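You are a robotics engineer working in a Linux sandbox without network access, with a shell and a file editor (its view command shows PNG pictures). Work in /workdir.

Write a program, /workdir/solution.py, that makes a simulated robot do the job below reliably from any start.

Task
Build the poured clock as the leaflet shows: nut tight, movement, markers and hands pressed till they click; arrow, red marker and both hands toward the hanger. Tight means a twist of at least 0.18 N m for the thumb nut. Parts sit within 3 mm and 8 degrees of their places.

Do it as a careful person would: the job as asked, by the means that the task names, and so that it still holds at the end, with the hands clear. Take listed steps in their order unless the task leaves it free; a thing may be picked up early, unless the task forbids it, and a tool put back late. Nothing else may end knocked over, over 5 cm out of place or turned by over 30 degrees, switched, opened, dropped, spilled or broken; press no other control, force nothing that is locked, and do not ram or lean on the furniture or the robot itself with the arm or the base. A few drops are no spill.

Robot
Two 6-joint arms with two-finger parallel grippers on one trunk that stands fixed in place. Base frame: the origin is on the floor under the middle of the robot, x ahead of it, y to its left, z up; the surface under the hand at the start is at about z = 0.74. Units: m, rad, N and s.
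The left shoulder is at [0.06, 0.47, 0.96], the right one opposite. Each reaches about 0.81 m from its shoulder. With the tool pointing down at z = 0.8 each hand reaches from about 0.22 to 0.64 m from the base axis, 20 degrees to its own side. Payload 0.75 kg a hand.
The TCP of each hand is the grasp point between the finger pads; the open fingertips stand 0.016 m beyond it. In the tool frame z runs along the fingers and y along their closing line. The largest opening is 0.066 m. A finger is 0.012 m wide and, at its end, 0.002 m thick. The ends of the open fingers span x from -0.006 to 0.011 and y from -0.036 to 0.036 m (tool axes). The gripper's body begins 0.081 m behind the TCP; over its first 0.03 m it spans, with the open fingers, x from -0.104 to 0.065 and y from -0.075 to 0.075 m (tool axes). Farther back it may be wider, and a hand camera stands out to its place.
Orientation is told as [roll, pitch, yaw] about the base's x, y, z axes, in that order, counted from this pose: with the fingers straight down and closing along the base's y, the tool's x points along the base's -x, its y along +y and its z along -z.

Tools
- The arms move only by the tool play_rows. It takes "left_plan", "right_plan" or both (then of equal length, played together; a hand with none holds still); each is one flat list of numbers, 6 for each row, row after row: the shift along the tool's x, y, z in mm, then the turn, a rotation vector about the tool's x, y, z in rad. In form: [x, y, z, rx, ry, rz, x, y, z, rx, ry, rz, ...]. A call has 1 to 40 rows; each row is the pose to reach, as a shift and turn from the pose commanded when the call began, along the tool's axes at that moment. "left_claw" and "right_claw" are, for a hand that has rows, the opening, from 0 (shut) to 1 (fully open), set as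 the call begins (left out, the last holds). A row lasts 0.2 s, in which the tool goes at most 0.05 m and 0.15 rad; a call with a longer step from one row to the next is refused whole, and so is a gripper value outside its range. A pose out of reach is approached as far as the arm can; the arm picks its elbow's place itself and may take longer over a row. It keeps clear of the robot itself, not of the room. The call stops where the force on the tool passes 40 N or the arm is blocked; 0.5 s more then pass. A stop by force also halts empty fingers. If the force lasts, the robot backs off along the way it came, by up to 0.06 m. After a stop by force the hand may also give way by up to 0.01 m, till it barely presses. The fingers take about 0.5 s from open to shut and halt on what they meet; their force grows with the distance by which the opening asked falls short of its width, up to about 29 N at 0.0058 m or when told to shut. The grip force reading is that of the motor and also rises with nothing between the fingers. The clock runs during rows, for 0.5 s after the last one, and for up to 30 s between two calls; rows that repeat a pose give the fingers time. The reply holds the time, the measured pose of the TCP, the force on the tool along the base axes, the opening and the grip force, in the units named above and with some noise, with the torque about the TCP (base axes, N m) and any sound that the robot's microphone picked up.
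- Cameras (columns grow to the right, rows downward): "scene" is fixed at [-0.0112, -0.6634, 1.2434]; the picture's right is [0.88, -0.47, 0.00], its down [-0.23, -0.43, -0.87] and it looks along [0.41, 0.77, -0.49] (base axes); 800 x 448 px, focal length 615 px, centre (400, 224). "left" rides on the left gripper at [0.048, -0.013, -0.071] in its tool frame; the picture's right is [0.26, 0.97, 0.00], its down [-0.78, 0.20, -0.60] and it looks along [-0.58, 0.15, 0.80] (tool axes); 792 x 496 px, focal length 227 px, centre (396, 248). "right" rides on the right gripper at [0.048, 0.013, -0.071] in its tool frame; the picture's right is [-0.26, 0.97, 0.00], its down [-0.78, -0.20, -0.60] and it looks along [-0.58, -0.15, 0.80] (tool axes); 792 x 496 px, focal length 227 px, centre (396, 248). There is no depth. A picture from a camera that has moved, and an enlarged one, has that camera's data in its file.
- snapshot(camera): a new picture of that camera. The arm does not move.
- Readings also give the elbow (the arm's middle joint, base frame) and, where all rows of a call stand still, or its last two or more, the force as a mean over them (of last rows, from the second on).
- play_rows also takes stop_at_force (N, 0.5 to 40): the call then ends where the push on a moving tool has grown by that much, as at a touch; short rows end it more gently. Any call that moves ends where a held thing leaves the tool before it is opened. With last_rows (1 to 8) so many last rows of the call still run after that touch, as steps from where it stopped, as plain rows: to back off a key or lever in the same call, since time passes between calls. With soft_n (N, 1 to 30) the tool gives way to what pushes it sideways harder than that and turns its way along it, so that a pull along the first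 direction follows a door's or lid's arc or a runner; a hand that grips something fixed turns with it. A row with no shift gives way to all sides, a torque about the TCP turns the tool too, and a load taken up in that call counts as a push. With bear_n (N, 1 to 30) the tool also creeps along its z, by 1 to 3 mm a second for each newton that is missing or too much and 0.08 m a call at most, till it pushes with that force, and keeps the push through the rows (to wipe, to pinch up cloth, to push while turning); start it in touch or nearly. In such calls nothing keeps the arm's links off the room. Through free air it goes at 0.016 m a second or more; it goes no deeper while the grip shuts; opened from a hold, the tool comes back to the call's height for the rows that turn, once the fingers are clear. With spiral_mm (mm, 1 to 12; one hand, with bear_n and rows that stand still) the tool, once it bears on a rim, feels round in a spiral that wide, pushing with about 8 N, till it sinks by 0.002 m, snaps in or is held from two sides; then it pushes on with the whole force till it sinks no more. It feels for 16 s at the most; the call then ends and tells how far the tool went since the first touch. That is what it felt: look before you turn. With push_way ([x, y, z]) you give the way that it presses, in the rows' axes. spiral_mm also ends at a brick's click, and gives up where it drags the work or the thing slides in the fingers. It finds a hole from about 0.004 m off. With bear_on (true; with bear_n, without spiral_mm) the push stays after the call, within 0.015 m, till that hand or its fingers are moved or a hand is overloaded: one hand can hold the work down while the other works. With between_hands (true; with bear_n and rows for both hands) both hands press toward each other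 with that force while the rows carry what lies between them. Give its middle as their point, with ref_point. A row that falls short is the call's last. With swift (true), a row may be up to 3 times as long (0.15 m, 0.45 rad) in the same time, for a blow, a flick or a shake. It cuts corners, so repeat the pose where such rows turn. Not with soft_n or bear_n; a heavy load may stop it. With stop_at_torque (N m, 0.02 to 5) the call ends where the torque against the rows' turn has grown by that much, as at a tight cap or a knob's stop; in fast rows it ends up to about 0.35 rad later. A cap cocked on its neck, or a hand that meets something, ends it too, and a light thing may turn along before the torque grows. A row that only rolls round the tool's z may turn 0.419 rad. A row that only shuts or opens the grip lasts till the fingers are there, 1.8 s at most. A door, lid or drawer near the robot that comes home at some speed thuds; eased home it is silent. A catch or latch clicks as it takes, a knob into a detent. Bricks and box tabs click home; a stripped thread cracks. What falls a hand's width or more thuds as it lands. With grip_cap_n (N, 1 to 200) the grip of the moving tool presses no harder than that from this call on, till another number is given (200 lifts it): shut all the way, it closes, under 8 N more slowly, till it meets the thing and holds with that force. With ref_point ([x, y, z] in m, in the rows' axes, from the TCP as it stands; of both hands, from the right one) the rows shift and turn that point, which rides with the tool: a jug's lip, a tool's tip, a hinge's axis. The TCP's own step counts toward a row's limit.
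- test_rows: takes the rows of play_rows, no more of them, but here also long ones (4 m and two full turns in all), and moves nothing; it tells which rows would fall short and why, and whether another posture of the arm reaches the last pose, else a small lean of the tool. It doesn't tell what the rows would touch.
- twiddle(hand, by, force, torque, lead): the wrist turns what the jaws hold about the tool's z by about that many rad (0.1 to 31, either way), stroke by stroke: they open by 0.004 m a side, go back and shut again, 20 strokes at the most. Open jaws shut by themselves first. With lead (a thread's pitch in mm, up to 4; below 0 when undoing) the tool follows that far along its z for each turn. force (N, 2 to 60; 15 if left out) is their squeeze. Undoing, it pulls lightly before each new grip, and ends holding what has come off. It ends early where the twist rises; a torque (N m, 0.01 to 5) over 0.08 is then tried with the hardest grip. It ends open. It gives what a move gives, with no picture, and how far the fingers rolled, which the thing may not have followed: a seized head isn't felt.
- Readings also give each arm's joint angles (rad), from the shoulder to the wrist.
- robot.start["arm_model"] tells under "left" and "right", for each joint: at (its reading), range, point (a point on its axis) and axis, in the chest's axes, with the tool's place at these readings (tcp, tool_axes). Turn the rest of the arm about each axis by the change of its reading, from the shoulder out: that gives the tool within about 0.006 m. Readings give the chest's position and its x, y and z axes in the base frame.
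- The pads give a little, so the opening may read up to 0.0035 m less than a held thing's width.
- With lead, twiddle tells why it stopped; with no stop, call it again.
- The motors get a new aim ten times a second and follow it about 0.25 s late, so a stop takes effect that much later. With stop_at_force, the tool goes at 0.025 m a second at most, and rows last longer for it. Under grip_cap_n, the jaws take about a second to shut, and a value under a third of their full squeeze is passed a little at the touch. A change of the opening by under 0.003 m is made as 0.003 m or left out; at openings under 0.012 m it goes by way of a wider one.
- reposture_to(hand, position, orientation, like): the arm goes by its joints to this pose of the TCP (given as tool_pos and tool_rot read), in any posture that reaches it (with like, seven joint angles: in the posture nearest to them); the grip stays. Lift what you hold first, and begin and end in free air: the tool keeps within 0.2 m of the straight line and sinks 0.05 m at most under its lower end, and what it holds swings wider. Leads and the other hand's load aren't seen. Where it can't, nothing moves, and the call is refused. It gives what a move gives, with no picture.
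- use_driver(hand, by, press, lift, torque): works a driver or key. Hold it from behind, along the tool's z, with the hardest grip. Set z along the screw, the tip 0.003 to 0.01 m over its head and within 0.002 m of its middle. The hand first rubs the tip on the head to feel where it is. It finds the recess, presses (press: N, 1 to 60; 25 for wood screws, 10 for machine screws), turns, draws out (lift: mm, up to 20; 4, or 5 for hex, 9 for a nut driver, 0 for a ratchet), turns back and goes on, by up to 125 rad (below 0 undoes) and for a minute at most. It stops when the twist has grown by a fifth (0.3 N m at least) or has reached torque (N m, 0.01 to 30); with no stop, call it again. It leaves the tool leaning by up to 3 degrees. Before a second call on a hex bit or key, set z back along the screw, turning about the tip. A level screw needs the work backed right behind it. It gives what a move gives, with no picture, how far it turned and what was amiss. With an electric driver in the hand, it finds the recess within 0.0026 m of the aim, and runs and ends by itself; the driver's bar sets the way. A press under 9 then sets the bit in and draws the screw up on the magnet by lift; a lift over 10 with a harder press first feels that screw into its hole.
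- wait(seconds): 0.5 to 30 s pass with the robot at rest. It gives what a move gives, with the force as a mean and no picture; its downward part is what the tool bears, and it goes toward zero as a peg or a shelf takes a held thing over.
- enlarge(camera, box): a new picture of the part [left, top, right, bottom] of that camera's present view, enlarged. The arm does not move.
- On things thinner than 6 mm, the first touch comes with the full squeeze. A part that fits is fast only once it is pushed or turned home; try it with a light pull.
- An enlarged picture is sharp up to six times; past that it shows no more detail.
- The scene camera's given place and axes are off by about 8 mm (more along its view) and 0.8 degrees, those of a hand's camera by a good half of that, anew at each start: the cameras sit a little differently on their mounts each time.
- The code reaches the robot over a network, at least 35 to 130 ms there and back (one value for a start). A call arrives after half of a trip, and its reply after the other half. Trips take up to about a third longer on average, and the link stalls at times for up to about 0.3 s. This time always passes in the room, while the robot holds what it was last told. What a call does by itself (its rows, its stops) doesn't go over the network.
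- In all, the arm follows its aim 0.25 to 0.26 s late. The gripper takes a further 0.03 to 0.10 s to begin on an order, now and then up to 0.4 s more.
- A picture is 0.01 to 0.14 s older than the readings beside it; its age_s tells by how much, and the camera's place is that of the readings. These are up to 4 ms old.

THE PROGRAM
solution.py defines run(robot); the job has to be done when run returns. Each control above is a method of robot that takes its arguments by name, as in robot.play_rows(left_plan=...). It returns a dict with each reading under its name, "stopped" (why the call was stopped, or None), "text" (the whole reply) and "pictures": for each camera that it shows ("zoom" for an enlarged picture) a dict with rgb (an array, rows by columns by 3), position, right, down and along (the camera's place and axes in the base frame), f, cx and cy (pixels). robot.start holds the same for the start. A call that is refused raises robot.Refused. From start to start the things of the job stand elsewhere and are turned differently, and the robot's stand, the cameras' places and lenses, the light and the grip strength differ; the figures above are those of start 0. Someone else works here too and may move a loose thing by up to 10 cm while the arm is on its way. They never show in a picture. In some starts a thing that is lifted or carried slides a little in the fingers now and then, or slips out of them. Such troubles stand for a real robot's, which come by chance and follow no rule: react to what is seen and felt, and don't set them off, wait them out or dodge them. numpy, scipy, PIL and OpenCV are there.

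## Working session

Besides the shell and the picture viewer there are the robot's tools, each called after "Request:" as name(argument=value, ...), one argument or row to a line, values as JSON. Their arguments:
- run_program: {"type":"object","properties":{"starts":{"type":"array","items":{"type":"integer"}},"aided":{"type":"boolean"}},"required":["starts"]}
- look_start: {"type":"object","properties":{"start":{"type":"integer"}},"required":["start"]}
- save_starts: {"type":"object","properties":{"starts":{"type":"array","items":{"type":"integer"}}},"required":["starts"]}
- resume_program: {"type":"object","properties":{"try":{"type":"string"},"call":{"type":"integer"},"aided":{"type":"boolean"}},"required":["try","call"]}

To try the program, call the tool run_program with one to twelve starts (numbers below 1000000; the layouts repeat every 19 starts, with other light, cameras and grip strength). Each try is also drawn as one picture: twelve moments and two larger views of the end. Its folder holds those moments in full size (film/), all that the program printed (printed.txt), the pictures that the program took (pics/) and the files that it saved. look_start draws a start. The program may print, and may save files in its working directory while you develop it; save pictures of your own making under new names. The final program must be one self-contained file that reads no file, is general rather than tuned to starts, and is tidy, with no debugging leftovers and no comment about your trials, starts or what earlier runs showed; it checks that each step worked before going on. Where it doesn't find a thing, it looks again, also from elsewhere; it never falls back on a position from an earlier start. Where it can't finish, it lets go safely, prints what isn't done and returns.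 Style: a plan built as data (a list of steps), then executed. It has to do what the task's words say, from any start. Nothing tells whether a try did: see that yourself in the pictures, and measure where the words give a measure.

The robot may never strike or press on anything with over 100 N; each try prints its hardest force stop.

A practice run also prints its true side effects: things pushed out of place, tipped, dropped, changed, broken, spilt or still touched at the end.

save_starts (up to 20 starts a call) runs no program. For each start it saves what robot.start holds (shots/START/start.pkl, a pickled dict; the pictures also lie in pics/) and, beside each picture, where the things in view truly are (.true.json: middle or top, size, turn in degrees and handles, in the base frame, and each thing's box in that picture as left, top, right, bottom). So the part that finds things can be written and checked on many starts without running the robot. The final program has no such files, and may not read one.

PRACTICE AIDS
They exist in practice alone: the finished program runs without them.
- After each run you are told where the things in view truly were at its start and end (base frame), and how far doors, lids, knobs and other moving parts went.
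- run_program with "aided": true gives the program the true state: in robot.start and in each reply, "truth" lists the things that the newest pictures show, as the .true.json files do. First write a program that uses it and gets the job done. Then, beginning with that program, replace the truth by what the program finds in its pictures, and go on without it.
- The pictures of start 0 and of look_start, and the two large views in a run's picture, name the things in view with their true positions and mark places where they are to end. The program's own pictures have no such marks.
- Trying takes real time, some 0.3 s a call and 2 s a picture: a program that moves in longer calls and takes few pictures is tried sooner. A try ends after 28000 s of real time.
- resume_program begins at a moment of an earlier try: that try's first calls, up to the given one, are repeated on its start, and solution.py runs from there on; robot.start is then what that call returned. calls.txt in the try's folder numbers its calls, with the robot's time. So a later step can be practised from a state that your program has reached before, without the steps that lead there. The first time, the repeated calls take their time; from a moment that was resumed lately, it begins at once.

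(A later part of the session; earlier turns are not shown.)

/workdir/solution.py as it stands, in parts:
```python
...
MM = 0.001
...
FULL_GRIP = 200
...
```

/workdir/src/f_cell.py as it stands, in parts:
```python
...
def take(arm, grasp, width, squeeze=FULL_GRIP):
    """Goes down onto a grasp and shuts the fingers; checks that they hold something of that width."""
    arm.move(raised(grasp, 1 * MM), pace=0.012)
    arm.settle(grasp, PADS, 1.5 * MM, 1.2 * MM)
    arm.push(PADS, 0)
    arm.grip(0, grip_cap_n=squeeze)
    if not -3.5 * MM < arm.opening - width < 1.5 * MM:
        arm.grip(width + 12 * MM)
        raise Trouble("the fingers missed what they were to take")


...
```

```bash
cd /workdir && cat src/h_parts.py
```

```text
# ---------------------------------------------------------------- finding and taking the small parts

LEAFLET = 0.62
CENTRE = np.zeros(3)
ANGLES = np.arange(-110, 111, 10) * DEG
PITCHES = np.arange(0, 49, 4) * DEG
# A hand's hub has eight flats, at these angles from its blade; held anywhere else, it rolls in the fingers.
FLATS = np.arange(-157.5, 180, 45) * DEG


def survey(cell, spot, sought):
    """Looks down on a spot and notes the loose parts that lie round it, on the table or on the dial."""
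    for arm in (cell.right, cell.left):
        try:
            pose = viewing_pose(arm, spot, 0.3, -0.6 * outward(arm, spot))
            break
        except Trouble:
            continue
    else:
        return
    travel(cell.use(arm), pose, opening=arm.FULL_OPENING)
    view, middle = arm.look(spot, 0.14), cell.dial[:3, 3]
    fallen = sought if cell.setbacks and not sought.pointed else None
    found = [(kind, pose) for kind, pose in parts_in(view, KINDS, spot, 0.2, fallen) if not hides(cell.dial, view, pose[:3, 3])]
    if cell.setbacks:
        cell.edges = np.vstack([np.zeros((0, 3)), *(edges_round(view, kind, pose) for kind, pose in found if kind is sought)])
    if length(spot[:2] - middle[:2]) < 0.2 and cell.setbacks:
        found += [(kind, pose) for kind, pose in parts_in(view, KINDS, middle, 0.11, fallen) if loose_on_dial(cell, pose)]
    for kind, pose in found:
        forget(cell, pose)
        cell.parts.append((kind, pose))


def edges_round(view, kind, pose):
    """Points beside a part at which the ground shows a sharp edge, as it does at the tray's rim."""
    plan = Plan(view, pose[:3, 3], kind.radius + 12 * MM, 1 * MM)
    points = plan.points[plan.valid & (np.hypot(*np.gradient(plan.colours, axis=(0, 1))).max(2) > 0.06)]
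    outline = kind.hull.outline(view, inverse(view.pose) @ pose)[2]
    return points[outside_by(outline, view.project(points)) > 2 * MM * view.focal / length((view.pose - pose)[:3, 3])]


def loose_on_dial(cell, pose):
    place = apply(inverse(cell.dial), pose[:3, 3])
    mounts = np.array([CENTRE, *cell.filled])
    return length(place[:2]) < DIAL_RADIUS and length(mounts[:, :2] - place[:2]).min() > 6 * MM


def hides(dial, view, point):
    """Whether a point on the table is behind the dial, so that what is seen there stands on the dial."""
    return length(view.on_plane(view.project(point), dial[2, 3]) - dial[:3, 3]) < DIAL_RADIUS


def forget(cell, pose):
    cell.parts = [(kind, other) for kind, other in cell.parts if length((other - pose)[:2, 3]) > 14 * MM]


def is_real(cell, kind, pose):
    """Tells a part near the leaflet from a printed one by a look from another side."""
    if pose[0, 3] < LEAFLET - 0.06:
        return True
    arm = cell.use(cell.right)
    try:
        travel(arm, viewing_pose(arm, pose[:3, 3], 0.25, 0.0, 50 * DEG))
    except Trouble:
        return False
    view = arm.look(pose[:3, 3], 0.05)
    return bool(kind.fit_fallen(view, apply(pose, kind.height / 2 * UP)) if tilt(pose) else kind.fit(view, pose, 5 * MM))


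def find_part(cell, kind):
    """The pose of a loose part of that kind; if none is known, one spot after another is searched."""
    for _ in range(len(cell.spots) + 1):
        known = [pose for other, pose in cell.parts if other is kind]
        for pose in sorted(known, key=lambda pose: length((pose - cell.dial)[:2, 3]) - tilt(pose)):
            if is_real(cell, kind, pose):
                return pose
            forget(cell, pose)
        cell.spots.append(cell.spots.pop(0))
        survey(cell, cell.spots[-1], kind)
    raise Trouble(f"no {kind.name} is to be found")


def strain(arm, point, angle, pitch):
    """How awkward it is for the arm to work at a point with the fingers so."""
    tool = hand_pose(point, angle, pitch)
    wrist = tool[:3, 3] - 0.2 * tool[:3, 2] - arm.shoulder
    reach = max(length(wrist), length(wrist + 0.08 * UP))
    overhang = 0.104 * np.cos(pitch) - 0.097 * np.sin(pitch)
    if reach > 0.588 or abs(wrap(angle)) > 110 * DEG or overhang > max(LEAFLET - point[0], 0.065):
        return np.inf
    slope = np.arcsin(wrist[2] / length(wrist)) - np.arccos(length(wrist) / 0.606)
    bend = np.arccos((np.cos(slope) * way(bearing(wrist)) + np.sin(slope) * UP) @ tool[:3, 2])
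    return (max(reach - 0.555, 0) / 0.02 + (max(0.55 - bend, 0) / 0.12) ** 2 + near_trunk(shifted(tool, [-0.025, 0, 0])) / 0.015
            + (wrap(angle - bearing(wrist)) / 1.5) ** 2 * (0.3 + 2 * abs(np.sin(pitch))))


def retry_cost(cell, deed, arm, angle):
    """Ways of turning the fingers that were tried for a deed in this step count as dearer."""
    return sum(2 * np.cos(angle - other) ** 8 for *who, other in cell.turns if who == [deed, arm.side])


def crowding(cell, kind, point, angle):
    """How much other loose parts and edges in the ground are in the way of the fingers that open round a part."""
    along, across = np.abs((cell.edges - point) @ turn_z(angle)).T[:2]
    cost = min(np.sum((along < 7 * MM) & (np.abs(across - kind.radius - 4 * MM) < 5 * MM)) / 10, 4)
    for other, pose in cell.parts:
        along, across = np.abs(turn_z(-angle) @ (pose[:3, 3] - point))[:2]
        room = np.hypot(max(along - 8 * MM, 0), max(abs(across - kind.radius - 6 * MM) - 6 * MM, 0)) - other.radius
        cost += np.clip(1 - room / (2 * MM), 0, 2.5) ** 2 * (np.hypot(along, across) > 10 * MM)
    return cost


def grazing(dial, kind, tool):
    """How much the dial is in the way of the fingers that come down round a part beside it, or of the camera's view."""
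    if apply(tool, PADS)[2] > dial[2, 3] - 12 * MM:
        return 0.0
    back, out = np.arange(0, 50, 4)[:, None, None] * MM, kind.radius + 7 * MM
    tips = np.array([[x * MM, side * out, TIP] for x in (7.7, -2.2) for side in (1, -1)] + [[kind.radius / 2, 0, TIP]])
    flares = np.array([[x, side * 0.427, -1] for x in (0.204, -0.359) for side in (1, -1)] + [[0.44, 0, -1]])
    points = apply(inverse(dial) @ tool, tips + back * flares)
    room = length(points[points[..., 2] < 2 * MM][:, :2]).min() - DIAL_RADIUS
    return max(2 * MM - room, 0) / (1.5 * MM)


class Hold:
    """The easiest way for an arm to take a part from one pose to another with its fingers at a given pitch."""

    def __init__(self, cell, arm, pitch, kind, start, end, view):
        def at_start(angle):
            point = start[:3, 3]
            tight = crowding(cell, kind, point, angle) + grazing(cell.dial, kind, hand_pose(point, angle, pitch))
            return strain(arm, point, angle, pitch) + retry_cost(cell, "pick", arm, angle) + tight

        def at_end(angle):
            blind = 0.0 if view is None else max(abs(wrap(angle - view)) - 75 * DEG, 0) / (35 * DEG)
            return strain(arm, end[:3, 3], angle, pitch) + blind ** 2

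        def over_blade(angle):
            return kind.pointed * 3.0 * (np.cos(angle - heading(start)) < 0.7)

        self.arm, self.pitch, self.kind = arm, pitch, kind
        if kind.pointed:
            swing = wrap(heading(end) - heading(start))
            self.first = min(heading(start) + FLATS, key=lambda a: at_start(a) + at_end(a + swing) + over_blade(a))
            self.last = self.first + swing
        else:
            self.last = min(ANGLES, key=at_end)
            self.first = min(ANGLES, key=lambda a: at_start(a) + 0.3 * abs(a - self.last))
        self.twist = self.first - heading(start) if kind.pointed else 0.0
        self.cost = at_start(self.first) + at_end(self.last) + over_blade(self.first) + (pitch / (22 * DEG)) ** 2

    def turned(self, pose, angle):
        """A round part counts as pointing the way the fingers do."""
        return pose if self.kind.pointed else pose @ frame(turn_z(angle - heading(pose)))

    def at(self, place):
        return self.turned(place, self.last)

    def grasp(self, pose):
        height = self.kind.grip + 3 * MM * abs(np.sin(self.pitch))
        return hand_pose(pose[:3, 3] + height * UP, heading(pose) + self.twist, self.pitch)


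def plan_hold(cell, arms, kind, start, end, view=None):
    """The easiest hold of all; view is the way in which the camera had best look at the end."""
    return min((Hold(cell, arm, pitch, kind, start, end, view) for arm in arms for pitch in PITCHES), key=lambda hold: hold.cost)


def pick(cell, hold, guess):
    arm, kind = cell.use(hold.arm), hold.kind

    def locate(guess):
        view = arm.look(guess[:3, 3], 0.04)
        starts = [raised(guess, lift * MM) for lift in (0, -5, 5)]
        for seen in filter(None, (kind.fit(view, start, 4 * MM) for start in starts)):
            return hold.turned(level_at(seen.pose), hold.first)
        for _, pose in (part for start in starts for part in parts_in(view, [kind], start[:3, 3], 0.03)):
            return hold.turned(pose, hold.first)
        cell.doubts.append(guess)
        raise Trouble(f"the {kind.name} is no longer where it was")

    forget(cell, guess)
    cell.last_seen = guess
    cell.turns.append(("pick", arm.side, hold.first))
    pose = approach(arm, hold.turned(guess, hold.first), hold.grasp, [0.022], 2 * kind.radius + 11 * MM, locate, CARRY)
    forget(cell, pose)
    take(arm, hold.grasp(pose), 2 * kind.radius, squeeze=kind.squeeze)
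    cell.load = Load(arm, kind.name, kind.shape, pose)
    cell.load.taken[1, 3] = 0


def resting_place(cell):
    """A clear place on the dial's face that both arms reach."""
    return shifted(cell.dial, -0.042 * way(outward(cell.right, cell.dial[:3, 3])))


def tip_onto_dial(cell, kind, release):
    """Turns the held part as a tool pose has it, lowers it till it touches the dial and lets go."""
    place = release @ cell.load.held
    cell.last_seen = raised(place, cell.dial[2, 3] - apply(place, kind.hull.corners)[:, 2].min())
    cell.put_down(cell.last_seen)


def turn_up(cell, kind, pose):
    """Takes a part across its axis, swings it up and lets it drop onto its foot; tells whether the arms can do so."""
    middle, stop, swing = apply(pose, kind.height / 2 * UP), resting_place(cell)[:3, 3], min(tilt(pose), 56 * DEG)

    def grasp_for(pose):
        return hand_pose(apply(pose, kind.height / 2 * UP), first, pitch) @ frame(place=2.5 * MM * UP)

    def locate(guess):
        seen = fit_placed(arm.look(guess[:3, 3], 0.04), [kind.hull], guess, [3, 3, 2, 1, 1, 2], 3 * MM)
        return seen.pose if seen.quality > 0.6 else guess

    options = []
    for arm, sense, pitch, last in itertools.product(cell.arms, (1, -1), np.arange(-24, 41, 4) * DEG, ANGLES):
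        first, end = bearing(sense * pose[:3, 2]), pitch + sense * swing
        if -25 * DEG < end < 41 * DEG:
            cost = strain(arm, middle, first, pitch) + strain(arm, stop, last, end) + 2 * (pitch ** 2 + end ** 2)
            options.append((cost + retry_cost(cell, "swing", arm, first), arm, first, pitch, hand_pose(stop, last, end)))
    cost, arm, first, pitch, release = min(options, key=lambda option: option[0])
    if cost > 6:
        return False
    cell.turns.append(("swing", arm.side, first))
    pose = approach(cell.use(arm), pose, grasp_for, [0.022], 2 * kind.radius + 12 * MM, locate)
    take(arm, grasp_for(pose), 2 * kind.radius)
    cell.load = Load(arm, kind.name, kind.shape, pose)
    tip_onto_dial(cell, kind, release)
    return True


def turn_over(cell, kind, ring):
    """Lifts a ring off the spindle, stands it on its edge on the dial and lays it down on its other face."""
    stop = resting_place(cell)
    pairs = [[Hold(cell, arm, pitch * DEG, kind, pose, pose, None) for pitch, pose in zip(pitches, (ring, stop))]
             for arm in cell.arms for pitches in ((-40, 45), (45, -40))]
    start, end = min(pairs, key=lambda pair: pair[0].cost + pair[1].cost)
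    pick(cell, start, ring)
    start.arm.move(raised(start.arm.tool, SPINDLE_TOP), pace=0.004, free=False)
    cell.load.origin = start.at(stop)
    tip_onto_dial(cell, kind, hand_pose(stop[:3, 3], end.last, end.pitch))
    turn_up(cell, kind, cell.last_seen @ frame(TOOL_DOWN, kind.height * UP))


def push_over(cell, arm, kind, pose):
    """Pushes a part that lies on its side over onto its foot, or one that lies aslant off what it leans on."""
    middle, axis = apply(pose, kind.height / 2 * UP), pose[:3, 2]
    push = way(bearing(axis if axis[2] > 0.4 else -axis))
    if kind in RINGS and axis[2] <= 0.4:
        clear = way(bearing(middle - cell.dial[:3, 3])) - way(outward(arm, middle))
        push *= np.copysign(1, push @ clear) * cell.choose(kind.name, [1, -1], lambda sense: -sense / 2)
    corners = apply(pose, kind.hull.corners)
    behind, top = ((middle - corners) @ push).max() + 10 * MM, corners[:, 2].max() - max(0.3 * kind.radius, 3.5 * MM)
    start = shifted(arm.tool, [*(middle - behind * push)[:2], top] - apply(arm.tool, PADS))
    arm.move(raised(start, 0.02), start, pace=0.01, opening=0)
    arm.settle(start, PADS, 2 * MM, 1 * MM)
    arm.move(shifted(start, (behind + 4 * MM) * push), pace=0.003, free=False)
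    arm.move(raised(arm.tool, 0.03), pace=0.02)
    cell.last_seen = level(middle + kind.radius * push)


def stand_up(cell, kind, pose):
    """Looks closely at a part that does not stand on its foot, from another side if need be, and sets it right."""
    def effort(arm, angle, pitch):
        tight = min(grazing(cell.dial, kind, hand_pose(middle, angle, pitch)), 3)
        return strain(arm, middle, angle, pitch) + (pitch / (15 * DEG)) ** 2 + retry_cost(cell, "look", arm, angle) + tight

    middle, cell.last_seen = apply(pose, kind.height / 2 * UP), None
    cell.doubts = [doubt for doubt in cell.doubts if length((pose - doubt)[:2, 3]) > 6 * MM]
    forget(cell, pose)
    for _ in range(3):
        arm, angle, pitch = min(itertools.product(cell.arms, ANGLES, PITCHES), key=lambda option: effort(*option))
        if effort(arm, angle, pitch) == np.inf:
            raise Trouble(f"the {kind.name} is out of reach")
        cell.turns.append(("look", arm.side, angle))
        travel(cell.use(arm), hand_pose(middle + 0.04 * UP, angle, pitch), opening=0.05)
        view = arm.look(middle, 0.04)
        for place in [*kind.places(Plan(view, middle, 0.035, 1.25 * MM), 0.5)[:2], middle]:
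            seen = kind.fit_fallen(view, place, 0.0 if kind in RINGS else 0.08)
            if seen:
                cell.last_seen = seen.pose
                if tilt(seen.pose) > 6 * DEG and (kind in RINGS or not turn_up(cell, kind, seen.pose)):
                    push_over(cell, arm, kind, seen.pose)
                return


def find_standing(cell, kind):
    """The pose of a loose part that stands on its foot; the search begins where the last one was lost.

    A part that seemed to stand when seen from afar, but not from near, counts as aslant."""
    for _ in range(4):
        if cell.last_seen is not None:
            spot = np.array([*cell.last_seen[:2, 3], TRAY])
            cell.spots = [other for other in cell.spots if length(other - spot) > 0.03] + [spot]
            survey(cell, spot, kind)
        pose = find_part(cell, kind)
        if kind.pointed or not tilt(pose) and all(length((pose - doubt)[:2, 3]) > 6 * MM for doubt in cell.doubts):
            return pose
        stand_up(cell, kind, pose)
    raise Trouble(f"the {kind.name} has fallen over")


def has_strayed(cell):
    return length((cell.work - cell.dial)[:2, 3]) > 0.035


def see_clock(cell, view):
    """Finds the mounted dial in a picture; a clock that has been shifted far is set back before the work goes on."""
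    see_dial(cell, view)
    if has_strayed(cell) and not cell.setbacks:
        raise Trouble("the clock has been shifted")


def fetch(cell, kind, place, hover, view=None):
    """Brings a part over a place on the dial; if neither arm reaches both ends, it changes hands on the dial's face."""
    start, end = find_standing(cell, kind), cell.dial @ frame(place=place)
    hold = plan_hold(cell, cell.arms, kind, start, end, view)
    if hold.cost > 6:
        stop = resting_place(cell)
        first, second = plan_hold(cell, [cell.right], kind, start, stop), plan_hold(cell, cell.arms, kind, stop, end, view)
        if first.cost + second.cost + 2 < hold.cost:
            pick(cell, first, start)
            cell.put_down(first.at(stop))
            hold, start = second, stop
    if hold.cost == np.inf:
        forget(cell, start)
        raise Trouble(f"the {kind.name} is out of reach")
    pick(cell, hold, start)

    def look():
        """One picture tells how the part sits in the fingers and where its place is."""
        for _ in range(3):
            above = raised(hold.at(cell.dial @ frame(place=place)), hover)
            if length((cell.load.pose - above)[:3, 3]) > 10 * MM:
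                travel(hold.arm, cell.load.tool_for(above), height=CARRY)
            view = hold.arm.look(apply(hold.arm.tool, [0.015, 0, TIP]), 0.045)
            cell.load.refit(view)
            see_clock(cell, view)
            seat = hold.at(cell.dial @ frame(place=place))
            if length((cell.load.pose - seat)[:2, 3]) < 10 * MM:
                return seat
        raise Trouble("the clock does not stay in its place")
    return look


# ---------------------------------------------------------------- the spindle's parts and the markers

SPINDLE_TOP = 29.5 * MM
NUT_FLATS = 23 * MM


def come_over(cell, place):
    """Brings a hand over a place on the dial, as upright as can be, and looks at it."""
    def effort(arm, angle, pitch):
        change = min(length(apply(arm.tool, PADS) - point) / 0.15, 1) + 0.3 * abs(wrap(angle - looking(arm.tool)))
        return strain(arm, point, angle, pitch) + (pitch / (12 * DEG)) ** 2 + retry_cost(cell, "press", arm, angle) + change

    for _ in range(3):
        point = apply(cell.dial, place)
        arm, angle, pitch = min(itertools.product(cell.arms, ANGLES, PITCHES), key=lambda option: effort(*option))
        travel(cell.use(arm), hand_pose([*point[:2], CARRY], angle, pitch), height=CARRY, opening=0.035)
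        view = arm.look(point, 0.055)
        see_clock(cell, view)
        if length(apply(cell.dial, place) - point) < 10 * MM:
            return view
    raise Trouble("the clock does not stay in its place")


def spot_part(cell, view, kind, place, lifts):
    """Where a part is that sits at a place on the dial, or about so much (mm) higher; None if it is not there."""
    seats = [cell.dial @ frame(place=place + lift * MM * UP) for lift in lifts]
    fits = [fit_placed(view, shaded(kind.shape), seat, [0.8, 0.8, 3, 1, 1, 4], 2 * MM) for seat in seats]
    seen = max(fits, key=lambda fit: fit.quality)
    return seen.pose if seen.quality > 0.5 and kind.colour_fits(seen) else None


def restore_clock(cell):
    """Finds the clock again, and drags it back by its spindle if it has been shifted."""
    look_at_dial(cell)
    if has_strayed(cell):
        arm = come_over(cell, CENTRE).arm
        grasp = shifted(arm.tool, apply(cell.dial, (SPINDLE_TOP - 5 * MM) * UP) - apply(arm.tool, PADS))
        take(arm, grasp, 3.5 * MM)
        arm.move(shifted(grasp, (cell.work - cell.dial)[:3, 3] * [1, 1, 0]), pace=0.008, free=False)
        cell.let_go(arm, 0.03)
        cell.dial = level([*cell.work[:2, 3], cell.dial[2, 3]], heading(cell.dial))
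        look_at_dial(cell)


def is_mounted(cell, kind, place, lifts):
    """After some trouble, tells whether the part got to its place all the same."""
    if not cell.setbacks:
        return False
    restore_clock(cell)
    return spot_part(cell, come_over(cell, place), kind, place, lifts) is not None


def slip_on(cell, kind, rest):
    """Lets a ring down the spindle till it rests about that high over the dial; a nut that falls lower is upside down."""
    place, lifts = rest * UP, [lift for lift in (-7, 0, 3, 7, 11, 15) if rest + lift * MM >= 0]
    if not is_mounted(cell, kind, place, lifts):
        look = fetch(cell, kind, CENTRE, SPINDLE_TOP + 10 * MM)
        load, arm = cell.load, cell.load.arm
        for _ in range(5):
            seat = look()
            goal = load.tool_for(raised(seat, SPINDLE_TOP))
            arm.line_up(goal, load.point, 4 * MM, 0.6 * MM)
            arm.lower(goal, load.point, 3 * MM)
            arm.move(load.tool_for(raised(seat, max(rest - 7 * MM, 1 * MM))), pace=0.004, free=False)
            if load.height_over(seat) < max(rest + 4 * MM, 12 * MM):
                break
            arm.move(raised(arm.tool, SPINDLE_TOP + 6 * MM - load.height_over(seat)), pace=0.01)
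        else:
            raise Trouble(f"the {kind.name} does not go down the spindle")
        cell.let_go(arm, load.width + 14 * MM)
    for _ in range(3):
        view = come_over(cell, place)
        ring = spot_part(cell, view, kind, place, lifts)
        if ring is None:
            raise Trouble(f"the {kind.name} is not on the spindle")
        height = ring[2, 3] - cell.dial[2, 3]
        if height < rest - 4 * MM:
            turn_over(cell, kind, level_at(ring))
            raise Trouble(f"the {kind.name} had to be turned over")
        if height < rest + 2.5 * MM:
            return
        press_on(cell, view.arm, ring[:3, 3] + kind.height * UP, 16 * MM, 6)
    raise Trouble(f"the {kind.name} hangs on the spindle")


def look_at_nut(cell, arm, height):
    """Where the nut is on the spindle, given about how high it stands over the dial."""
    view = arm.look(cell.dial[:3, 3], 0.055)
    see_clock(cell, view)
    nut = spot_part(cell, view, NUT, height * UP, (0, 3, -3))
    if nut is None:
        raise Trouble("the nut is not on the spindle")
    return nut[:3, 3]


def press_movement_back(cell, height):
    """Presses a movement that has come loose home again, through the nut that stands about so high over the dial."""
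    arm = come_over(cell, CENTRE).arm
    press_on(cell, arm, look_at_nut(cell, arm, height) + NUT.height * UP, 15 * MM, 22, 30, 38)


def over_nut(arm, nut, height, roll):
    """The upright pose with the fingertips so high over the nut's base and the last joint at that angle."""
    pose = upright(nut + height * UP, outward(arm, nut))
    joints = arm.posture(pose)
    if joints is None:
        raise Trouble("the nut is out of reach")
    return pose @ frame(turn_z(joints[5] - roll))


def grip_nut(arm, nut, height):
    """Takes the nut about so high over its base, and bears down on it so that the case holds still."""
    for _ in range(3):
        arm.settle(over_nut(arm, nut, height, arm.joints[5]), TIPS, 1.3 * MM, 1.3 * MM)
        if apply(arm.tool, TIPS)[2] < nut[2] + NUT.height - 2 * MM:
            break
    arm.push(TIPS, 0)
    arm.grip(0, grip_cap_n=FULL_GRIP)
    if not -1.5 * MM < arm.opening - NUT_FLATS < 4 * MM:
        raise Trouble("the fingers missed the nut")
    arm.push(TIPS, 14)


def tighten_nut(cell):
    """Screws the nut down in long strokes of the wrist till it is seated, then takes it higher up and nips it up."""
    arm, wound = cell.use(cell.left), 2.75
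    if cell.setbacks:
        restore_clock(cell)
    if cell.snaps - cell.pops < cell.fast:
        press_movement_back(cell, 11.5 * MM)
    travel(cell.use(arm), over_nut(arm, cell.dial[:3, 3], 0.04, wound), opening=0.042)
    nut = look_at_nut(cell, arm, 9 * MM)
    arm.move(over_nut(arm, nut, 3.5 * MM, wound), pace=0.012, opening=0.036)
    friction, seated = [], False
    for _ in range(20):
        height = nut[2] - cell.dial[2, 3]
        near_seat = height < 5.6 * MM
        if seated:
            grip_nut(arm, nut, 5.6 * MM)
            if nip_up(arm, np.median(friction or [0.15]), cell.dial[2, 3] + WASHER.height):
                arm.push(TIPS, 0)
                return cell.let_go(arm, 0.036)
        else:
            grip_nut(arm, nut, 2.5 * MM)
            if arm.roll(2 * wound, 0.25 if near_seat else 0.41, stop_at_torque=0.15):
                seated = near_seat
            elif not near_seat:
                friction.append(arm.twist)
        if arm.opening < NUT_FLATS - 1.5 * MM:
            raise Trouble("the nut slides out of the fingers")
        arm.push(TIPS, 0, opening=0.036)
        if not seated or arm.joints[5] < -1.5:
            arm.roll(arm.joints[5] - wound)
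        nut = look_at_nut(cell, arm, max(height - 1 * MM, 4 * MM))
    raise Trouble("the nut does not get tight")


def nip_up(arm, friction, washer_top):
    """Turns the seated nut in small steps till the twist, less the wrist's friction, is well over what is asked.

    The twist counts only while the fingertips are clear of the washer, whose drag would pass for the nut's."""
    twists, narrowest = [0.0] * 5, arm.opening
    for _ in np.arange(-2.6, arm.joints[5], 0.1):
        arm.roll(0.1)
        if arm.opening < NUT_FLATS - 1.5 * MM or apply(arm.tool, TIPS)[2] < washer_top + 1.7 * MM:
            break
        twists.append(arm.twist - friction)
        narrowest = min(narrowest, arm.opening)
        slipping = arm.opening > narrowest + 0.7 * MM and max(twists) > 0.22
        if slipping or twists[-1] > 0.34 or np.mean(twists[-2:]) > 0.29 or np.mean(twists[-6:]) > 0.24:
            return True
    return False


def press_in(cell, kind, place, mouths, hover, view=None):
    """Sets a part on its pin or shaft, lets go and presses on it till it clicks."""
    if not cell.clicked and not is_mounted(cell, kind, place, (0, 3)):
        set_in(cell, fetch(cell, kind, place, hover, view), mouths, (20, 28) if kind.pointed else ())
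        cell.let_go(cell.load.arm, cell.load.width + 14 * MM, 0.03)
    for attempt in range(4):
        if cell.clicked:
            break
        if cell.pops and attempt % 2 and not kind.pointed:
            press_movement_back(cell, 4 * MM)
            continue
        view = come_over(cell, place)
        part = spot_part(cell, view, kind, place, (0, 3))
        if part is None:
            cell.last_seen = cell.dial @ frame(place=place)
            raise Trouble(f"the {kind.name} is not in its place")
        press_on(cell, view.arm, part[:3, 3] + (kind.height + 1 * MM) * UP, 9 * MM if kind is HOUR_HAND else 3 * MM, 22, 30, 38)


def press_marker(cell, kind, hour):
    pin = PINS[hour % 12]
    press_in(cell, kind, pin, [6 * MM], 13 * MM, heading(cell.dial) + bearing(pin))
    cell.confirm_click(kind.name)
    cell.filled.append(pin)


def way_to_twelve(cell, kind, place):
    """The angle by which a hand on the spindle would have to turn to point to twelve."""
    for twist, pitch in ((0, 0), (0, 0.5), (1.4, 0.3), (-1.4, 0.3)):
        view = look_at_dial(cell, twist, pitch)
        hand, clearness = kind.aimed(view, cell.dial @ frame(place=place))
        if clearness > 2.8:
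            return wrap(heading(cell.dial) - heading(hand))
    raise Trouble(f"the {kind.name} is not to be seen on the spindle")


def press_hand(cell, kind, seat, *mouths):
    """Presses a hand on and checks where it points; if that is not twelve, it is turned by its hub and pressed on again."""
    press_in(cell, kind, seat * UP, mouths, SPINDLE_TOP + 8 * MM - seat)
    amiss = way_to_twelve(cell, kind, seat * UP)
    if abs(amiss) < (4.5 + 0.25 * cell.setbacks) * DEG:
        return cell.confirm_click(kind.name)
    arm, hub, spare = cell.left, apply(cell.dial, seat * UP), np.copysign(0.2, amiss)
    angle = min(heading(cell.dial) - amiss + FLATS, key=lambda angle: abs(wrap(angle + amiss / 2 - outward(arm, hub))))
    grasp = upright(hub + 3.5 * MM * UP, angle)
    travel(arm, raised(grasp, 0.025), opening=2 * kind.radius + 14 * MM)
    take(arm, grasp, 2 * kind.radius)
    arm.push(TIPS, 8)
    arm.roll(-amiss - spare, 0.3)
    arm.roll(spare)
    arm.push(TIPS, 0)
    press(cell, arm, TIPS, 20, 28)
    raise Trouble(f"the {kind.name} had to be turned")
```

```bash
cd /workdir && grep -n "take(" src/*.py && sed -n 1,181p src/d2_things.py && cat src/z_plan.py
```

```text
src/f_cell.py:211:def take(arm, grasp, width, squeeze=FULL_GRIP):
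src/g_steps.py:120:    take(arm, grasp, 9 * MM)
src/g_steps.py:194:        take(arm, grasp_for(pose, quarter), 56 * MM)
src/g_steps.py:269:    take(arm, start @ grasp, 24.7 * MM)
src/h_parts.py:189:    take(arm, hold.grasp(pose), 2 * kind.radius, squeeze=kind.squeeze)
src/h_parts.py:228:    take(arm, grasp_for(pose), 2 * kind.radius)
src/h_parts.py:385:        take(arm, grasp, 3.5 * MM)
src/h_parts.py:568:    take(arm, grasp, 2 * kind.radius)

# ---------------------------------------------------------------- the other things

TABLE = 0.740
TRAY = 0.744
NEAR_EDGE = 0.2
STAND_FACE = 0.7945
CASE_FLOOR = 8 * MM
CASE_RIM = 26 * MM
FACE = 32 * MM
FULL_GRIP = 200


def rounded_box(middle, half, height, radius):
    ball = np.vstack([ring(radius * np.cos(a), radius * np.sin(a), 12) for a in np.linspace(-np.pi / 2, np.pi / 2, 5)])
    corners = block((middle - half + radius, middle + half - radius), (radius - half, half - radius), (radius, height - radius))
    return (corners[:, None] + ball).reshape(-1, 3)


def off_notch(points):
    return np.abs(np.arctan2(points[:, 1], points[:, 0])) > 0.16


def marker_shape(radius, tone):
    dome = np.vstack([ring(radius, 9), *(ring(0.9 * radius * np.cos(a), 9 + 2.4 * np.sin(a)) for a in (0.3, 0.7, 1.1, 1.45))])
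    return [Piece(drum(radius, 0, 9), ANY, marks=48), Piece(dome, tone, marks=48)]


def blade(root, shoulder, widest, tip):
    return Piece([[x, side * y, 1.5] for x, y in ((0, root), (shoulder, widest), (tip, 0)) for side in (1, -1)], LIGHT, marks=70)


CASE_ROUND = [Piece(drum(75, 0, 26, 72), WARM, False, 100, off_notch), Piece(ring(66, 26, 72), DARK, False, 70, off_notch)]
HANGER = [Piece(block((70, 122), (-11, 11), (3,)), WARM, False, 60, lambda points: points[:, 0] > 84)]
CRADLE = [Piece(block((-36.4, 26.4), (side * 28.6, side * 31.4), (14.7,)), LIGHT, False, 40) for side in (1, -1)] + [
    Piece(block((end * 28.6 - 5, end * 31.4 - 5), (side * 14.2, side * 28), (14.7,)), LIGHT, False, 16,
          lambda points: np.abs(points[:, 1]) < 27) for side in (1, -1) for end in (1, -1)]
CASE_OUTSIDE = HANGER + [Piece(drum(74.5, 0, 26, 72), marks=0)] + CASE_ROUND
CASE = CASE_OUTSIDE + CRADLE
SPINDLE = [Piece(drum(3.7, 18, 31.5, 16), WARM, marks=24), Piece(drum(3.4, 31.5, 38.5, 16), WARM, marks=20),
           Piece(drum(2.65, 38.5, 47.6, 16), ANY, marks=24),
           Piece(np.vstack([drum(1.75, 47.6, 52.1, 16), ring(0.9, 53.6, 16)]), ANY, marks=16)]
MOVEMENT = [Piece(rounded_box(-5, 28, 18, 2.5), DARK, marks=100),
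            Piece([[11.6, 7.4, 18], [11.6, -7.4, 18], [21.8, 0, 18]], RED, False, 36)] + SPINDLE


def case_places(view, centre, half):
    plan = Plan(view, centre + 0.02 * UP, half, 3 * MM)
    return [place - 0.02 * UP for place in plan.discs(np.clip(plan.colours @ WARM, 0.1, 0.65), 75 * MM, 0.12, 0.4)]


def fit_case(view, place):
    seen = fit_placed(view, CASE_ROUND[:1], level(place), [15, 15, 4, 1, 1, 1], 15 * MM)
    seen = fit_placed(view, CASE_ROUND, seen.pose, [5, 5, 4, 1, 1, 1], 4 * MM)
    local, warmth = best_heading(view, seen.local, *strip(86, 121, 7.5, 15, 3), WARM)
    seen = fit_placed(view, CASE, view.pose @ local, [3, 3, 3, 1, 1, 3], 2.5 * MM)
    return seen if warmth > 1.5 and seen.quality > 0.5 and seen.count > 100 else None


def movement_places(view, centre, half):
    plan = Plan(view, centre + 0.014 * UP, half, 2 * MM)
    return [place - 0.014 * UP for place in plan.discs(plan.colours @ DARK, 29 * MM, 0.3, 0.6, 1.6) if place[0] > NEAR_EDGE]


def fit_movement(view, place):
    """The movement by its red arrow and its outline, level or aslant, or None."""
    spots = np.mgrid[-42:43:1.5, -42:43:1.5, 18:19].reshape(3, -1).T
    colours, shown = colours_at(view, inverse(view.pose) @ level(place), spots)
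    red = shown & (colours @ RED > 0.6) & (colours[:, 1] - colours[:, 2] < 0.4)
    if red.sum() < 5:
        return None
    arrow = np.median(spots[red], 0) * [MM, MM, 0]
    for spread, slants, turns in (([5, 5, 4, 1, 1, 20], [np.zeros(3)], np.arange(-7, 8)),
                                  ([9, 9, 12, 10, 10, 20], [0.3 * way(k * np.pi / 3) for k in range(6)], np.arange(-2, 3))):
        fits = []
        for angle, slant in itertools.product(bearing(arrow) + 0.4 * turns, slants):
            guess = frame(turn(slant), place + arrow + length(slant) * 0.03 * UP) @ level(-15 * MM * way(angle), angle)
            seen = fit_placed(view, MOVEMENT[:2], guess, spread, 8 * MM)
            fits.append(fit_placed(view, MOVEMENT, seen.pose, np.array(spread) * [0.6, 0.6, 0.7, 1, 1, 0.25], 1.5 * MM))
        seen = max(fits, key=lambda fit: fit.quality)
        if seen.quality > 0.6 and seen.count > 70:
            return seen
    return None


class Kind:
    """A kind of small part: its shape, its size (mm) and the tone by which it stands out."""

    def __init__(self, name, shape, radius, height, tone, least, looks_right, grip=3, pointed=False):
        self.name, self.shape, self.radius, self.height = name, shape, radius * MM, height * MM
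        self.tone, self.least, self.looks_right, self.pointed = tone, least, looks_right, pointed
        self.grip, self.squeeze = grip * MM, FULL_GRIP if height > 5 else 8
        self.hull = Piece(np.vstack([piece.corners for piece in shape[pointed:]]) / MM, ANY, marks=80)

    def places(self, plan, faintest=1.0):
        return plan.discs(plan.colours @ self.tone, self.radius, faintest * self.least, 0.7, 1.8)

    def colour_fits(self, sighting):
        level_seen = self.height * (1 if tilt(sighting.pose) < 10 * DEG else 0.5)
        (top, shown), (ground, bare) = (colours_at(sighting.view, sighting.local, ring(share * self.radius / MM, height / MM, 16))
                                        for share, height in ((0.7, level_seen), (2.0, 0.0)))
        if shown.sum() < 4 or bare.sum() < 4:
            return False
        colour = np.median(top[shown], 0)
        return self.looks_right(colour, colour @ LIGHT - np.median(ground[bare] @ LIGHT))

    def aimed(self, view, pose):
        """A hand turned about its hub to where the picture shows its blade, and how clearly it does."""
        edges = strip(13, 0.8 * self.shape[0].corners[:, 0].max() / MM, 2.5, 7, 1.5)
        local, clearness = best_heading(view, inverse(view.pose) @ pose, *edges, LIGHT)
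        return view.pose @ local, clearness

    def fit(self, view, guess, slack):
        """The part standing near a guessed pose, or None."""
        seen = fit_placed(view, self.shape[self.pointed:], guess, [slack / MM, slack / MM, 3, 1, 1, 10], slack)
        pose = seen.pose
        if self.pointed:
            pose = self.aimed(view, pose)[0]
        seen = fit_placed(view, self.shape, pose, [2, 2, 2, 0.7, 0.7, 6], 1.2 * MM)
        return seen if seen.quality > 0.6 and seen.count > 25 and self.colour_fits(seen) else None

    def fit_fallen(self, view, middle, margin=0.0):
        """The part lying on its side or aslant near a point, or None; other ways to lie must fit worse by a margin."""
        fits = []
        for (slant, give), k in itertools.product(((0.5, 8), (np.pi / 2, 1)), range(10)):
            guess = frame(turn(slant * way(k * np.pi / 5)), middle) @ frame(place=-self.height / 2 * UP)
            seen = fit_placed(view, [self.hull], guess, [5, 5, 3, give, give, 15], 4 * MM)
            fits.append(fit_placed(view, [self.hull], seen.pose, [2, 2, 2, give / 2, give / 2, 5], 1.2 * MM))
        seen = max(fits, key=lambda fit: fit.quality)
        clear = all(fit.quality <= seen.quality - margin for fit in fits if fit.pose[:3, 2] @ seen.pose[:3, 2] < 0.6)
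        return seen if clear and seen.quality > 0.7 and seen.count > 40 and self.colour_fits(seen) else None


def is_white(colour, lighter):
    return abs(colour @ WARM) < 0.3 and lighter > -0.15


def is_brass(colour, lighter):
    return colour[1] - colour[2] > 0.4 and colour[0] - colour[1] < 0.5


def is_red(colour, lighter):
    return colour[0] - colour[1] > 0.5


def is_black(colour, lighter):
    return abs(colour @ WARM) < 0.3 and lighter < -0.25


WASHER = Kind("rubber washer", [Piece(drum(14, 0, 4), DARK, marks=72)], 14, 4, DARK, 0.3, is_black, 0.5)
NUT = Kind("thumb nut", [Piece(drum(12.7, 0, 9), ANY, marks=60), Piece(ring(12.7, 9), WARM, marks=60), Piece(ring(4.3, 9), ANY, False, 24)],
           13, 9, WARM, 0.3, is_brass, 5.5)
RED_MARKER = Kind("red marker", marker_shape(8.5, RED), 8.5, 9, RED, 0.35, is_red)
BRASS_MARKER = Kind("brass marker", marker_shape(8.5, WARM), 8.5, 9, WARM, 0.3, is_brass)
WHITE_MARKER = Kind("white marker", marker_shape(6.5, LIGHT), 6.5, 9, LIGHT, 0.06, is_white)
HOUR_HAND = Kind("hour hand", [blade(3.5, 34.3, 5.5, 47.7), Piece(drum(9, 0, 8.5), ANY, marks=48),
                               Piece(ring(9, 8.5), LIGHT, marks=48), Piece(ring(2.8, 8.5), DARK, False, 16)],
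                 9, 8.5, LIGHT, 0.06, is_white, pointed=True)
MINUTE_HAND = Kind("minute hand", [blade(4, 49.5, 4, 68.7), Piece(drum(7, 0, 8.7), ANY, marks=48),
                                   Piece(np.vstack([ring(7, 8.7), ring(5.6, 10.2)]), WARM, marks=48)],
                   7, 9, WARM, 0.25, is_brass, pointed=True)
RINGS = [WASHER, NUT]
KINDS = [*RINGS, RED_MARKER, BRASS_MARKER, HOUR_HAND, MINUTE_HAND, WHITE_MARKER]


def parts_in(view, kinds, centre, half, fallen=None):
    """The small parts that stand round a centre, as (kind, pose) pairs; those of one kind may have fallen over."""
    def is_new(place):
        return all(length(place[:2] - pose[:2, 3]) > kind.radius + 3 * MM for kind, pose in kept)

    plan = Plan(view, centre + 11 * MM * UP, half, 1.25 * MM)
    found = [(kind, kind.fit(view, level(top - kind.height * UP), 4 * MM)) for kind in kinds for top in kind.places(plan)[:25]]
    kept = []
    for kind, seen in sorted((pair for pair in found if pair[1]), key=lambda pair: -pair[1].quality):
        if is_new(seen.pose[:3, 3]):
            kept.append((kind, level_at(seen.pose)))
    for middle in [place for place in fallen.places(plan, 0.5) if is_new(place)][:6] if fallen else []:
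        seen = fallen.fit_fallen(view, middle)
        if seen and is_new(seen.pose[:3, 3]):
            kept.append((fallen, resting(seen.pose)))
    return kept


# ---------------------------------------------------------------- the plan

PLAN = [
    ("find the cameras on the hands", find_cameras),
    ("study the dial", study_dial),
    ("set the case ready", place_case),
    ("press the movement into the case", insert_movement),
    ("lay the dial on the case", mount_dial),
    ("bring the arms into line", align_arms),
    ("slip on the washer", slip_on, WASHER, 0.0),
    ("slip on the thumb nut", slip_on, NUT, 11.5 * MM),
    ("tighten the thumb nut", tighten_nut),
    ("press on the red marker", press_marker, RED_MARKER, 12),
    *[(f"press on the brass marker at {hour}", press_marker, BRASS_MARKER, hour) for hour in (9, 6, 3)],
    *[(f"press on the white marker at {hour}", press_marker, WHITE_MARKER, hour) for hour in (10, 8, 11, 7, 1, 5, 2, 4)],
    ("press on the hour hand", press_hand, HOUR_HAND, 14.5 * MM, 15 * MM, 9 * MM),
    ("press on the minute hand", press_hand, MINUTE_HAND, 23.6 * MM, 6 * MM),
]
TRIES = 13
# A fit to a useless picture can also fail in its arithmetic.
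MISHAPS = (Trouble, ValueError, IndexError, cv2.error)


def carry_out(cell, name, action, *arguments):
    cell.last_seen, cell.tried, cell.turns, cell.doubts = None, [], [], []
    for attempt in range(TRIES):
        try:
            cell.setbacks = attempt
            action(cell, *arguments)
            return True
        except MISHAPS as trouble:
            print(f"{name}: {trouble}")
        try:
            cell.recover()
        except MISHAPS as trouble:
            print(f"{name}: {trouble}")
    return False


def run(robot):
    cell = Cell(robot)
    for number, step in enumerate(PLAN):
        if not carry_out(cell, *step):
            print("Not done:", "; ".join(name for name, *_ in PLAN[number:]))
            break
    else:
        print("The clock is built.")
    for arm in cell.arms:
        carry_out(cell, "take the hands away", Cell.park, arm)
```

```bash
cd /workdir && python3 - <<'E'
p='src/f_cell.py'
s=open(p).read()
old='''    """Goes down onto a grasp and shuts the fingers; checks that they hold something of that width."""
'''
new='''    """Goes down onto a grasp and shuts the fingers; checks that they hold something of that width.

    What is taken with less than the full squeeze is soft, and may read narrower."""
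    give = 3.5 * MM if squeeze == FULL_GRIP else 5 * MM
'''
assert old in s
s=s.replace(old,new)
old="    if not -3.5 * MM < arm.opening - width < 1.5 * MM:"
assert old in s
s=s.replace(old,"    if not -give < arm.opening - width < 1.5 * MM:")
open(p,'w').write(s)
E
python3 dev/unused.py; ./build.sh && cp solution.py solution_clean_v10.py && rm -rf src_v10 && cp -r src src_v10 && grep -n "harness\|experiment\|LIMIT\|truth" solution.py | head; tail -15 solution.py
```

```text
unused arg is_brass lighter
unused arg is_red lighter
always given best_heading cap
always given play opening
longest line 140 0
2367 solution.py
        except MISHAPS as trouble:
            print(f"{name}: {trouble}")
    return False


def run(robot):
    cell = Cell(robot)
    for number, step in enumerate(PLAN):
        if not carry_out(cell, *step):
            print("Not done:", "; ".join(name for name, *_ in PLAN[number:]))
            break
    else:
        print("The clock is built.")
    for arm in cell.arms:
        carry_out(cell, "take the hands away", Cell.park, arm)
```

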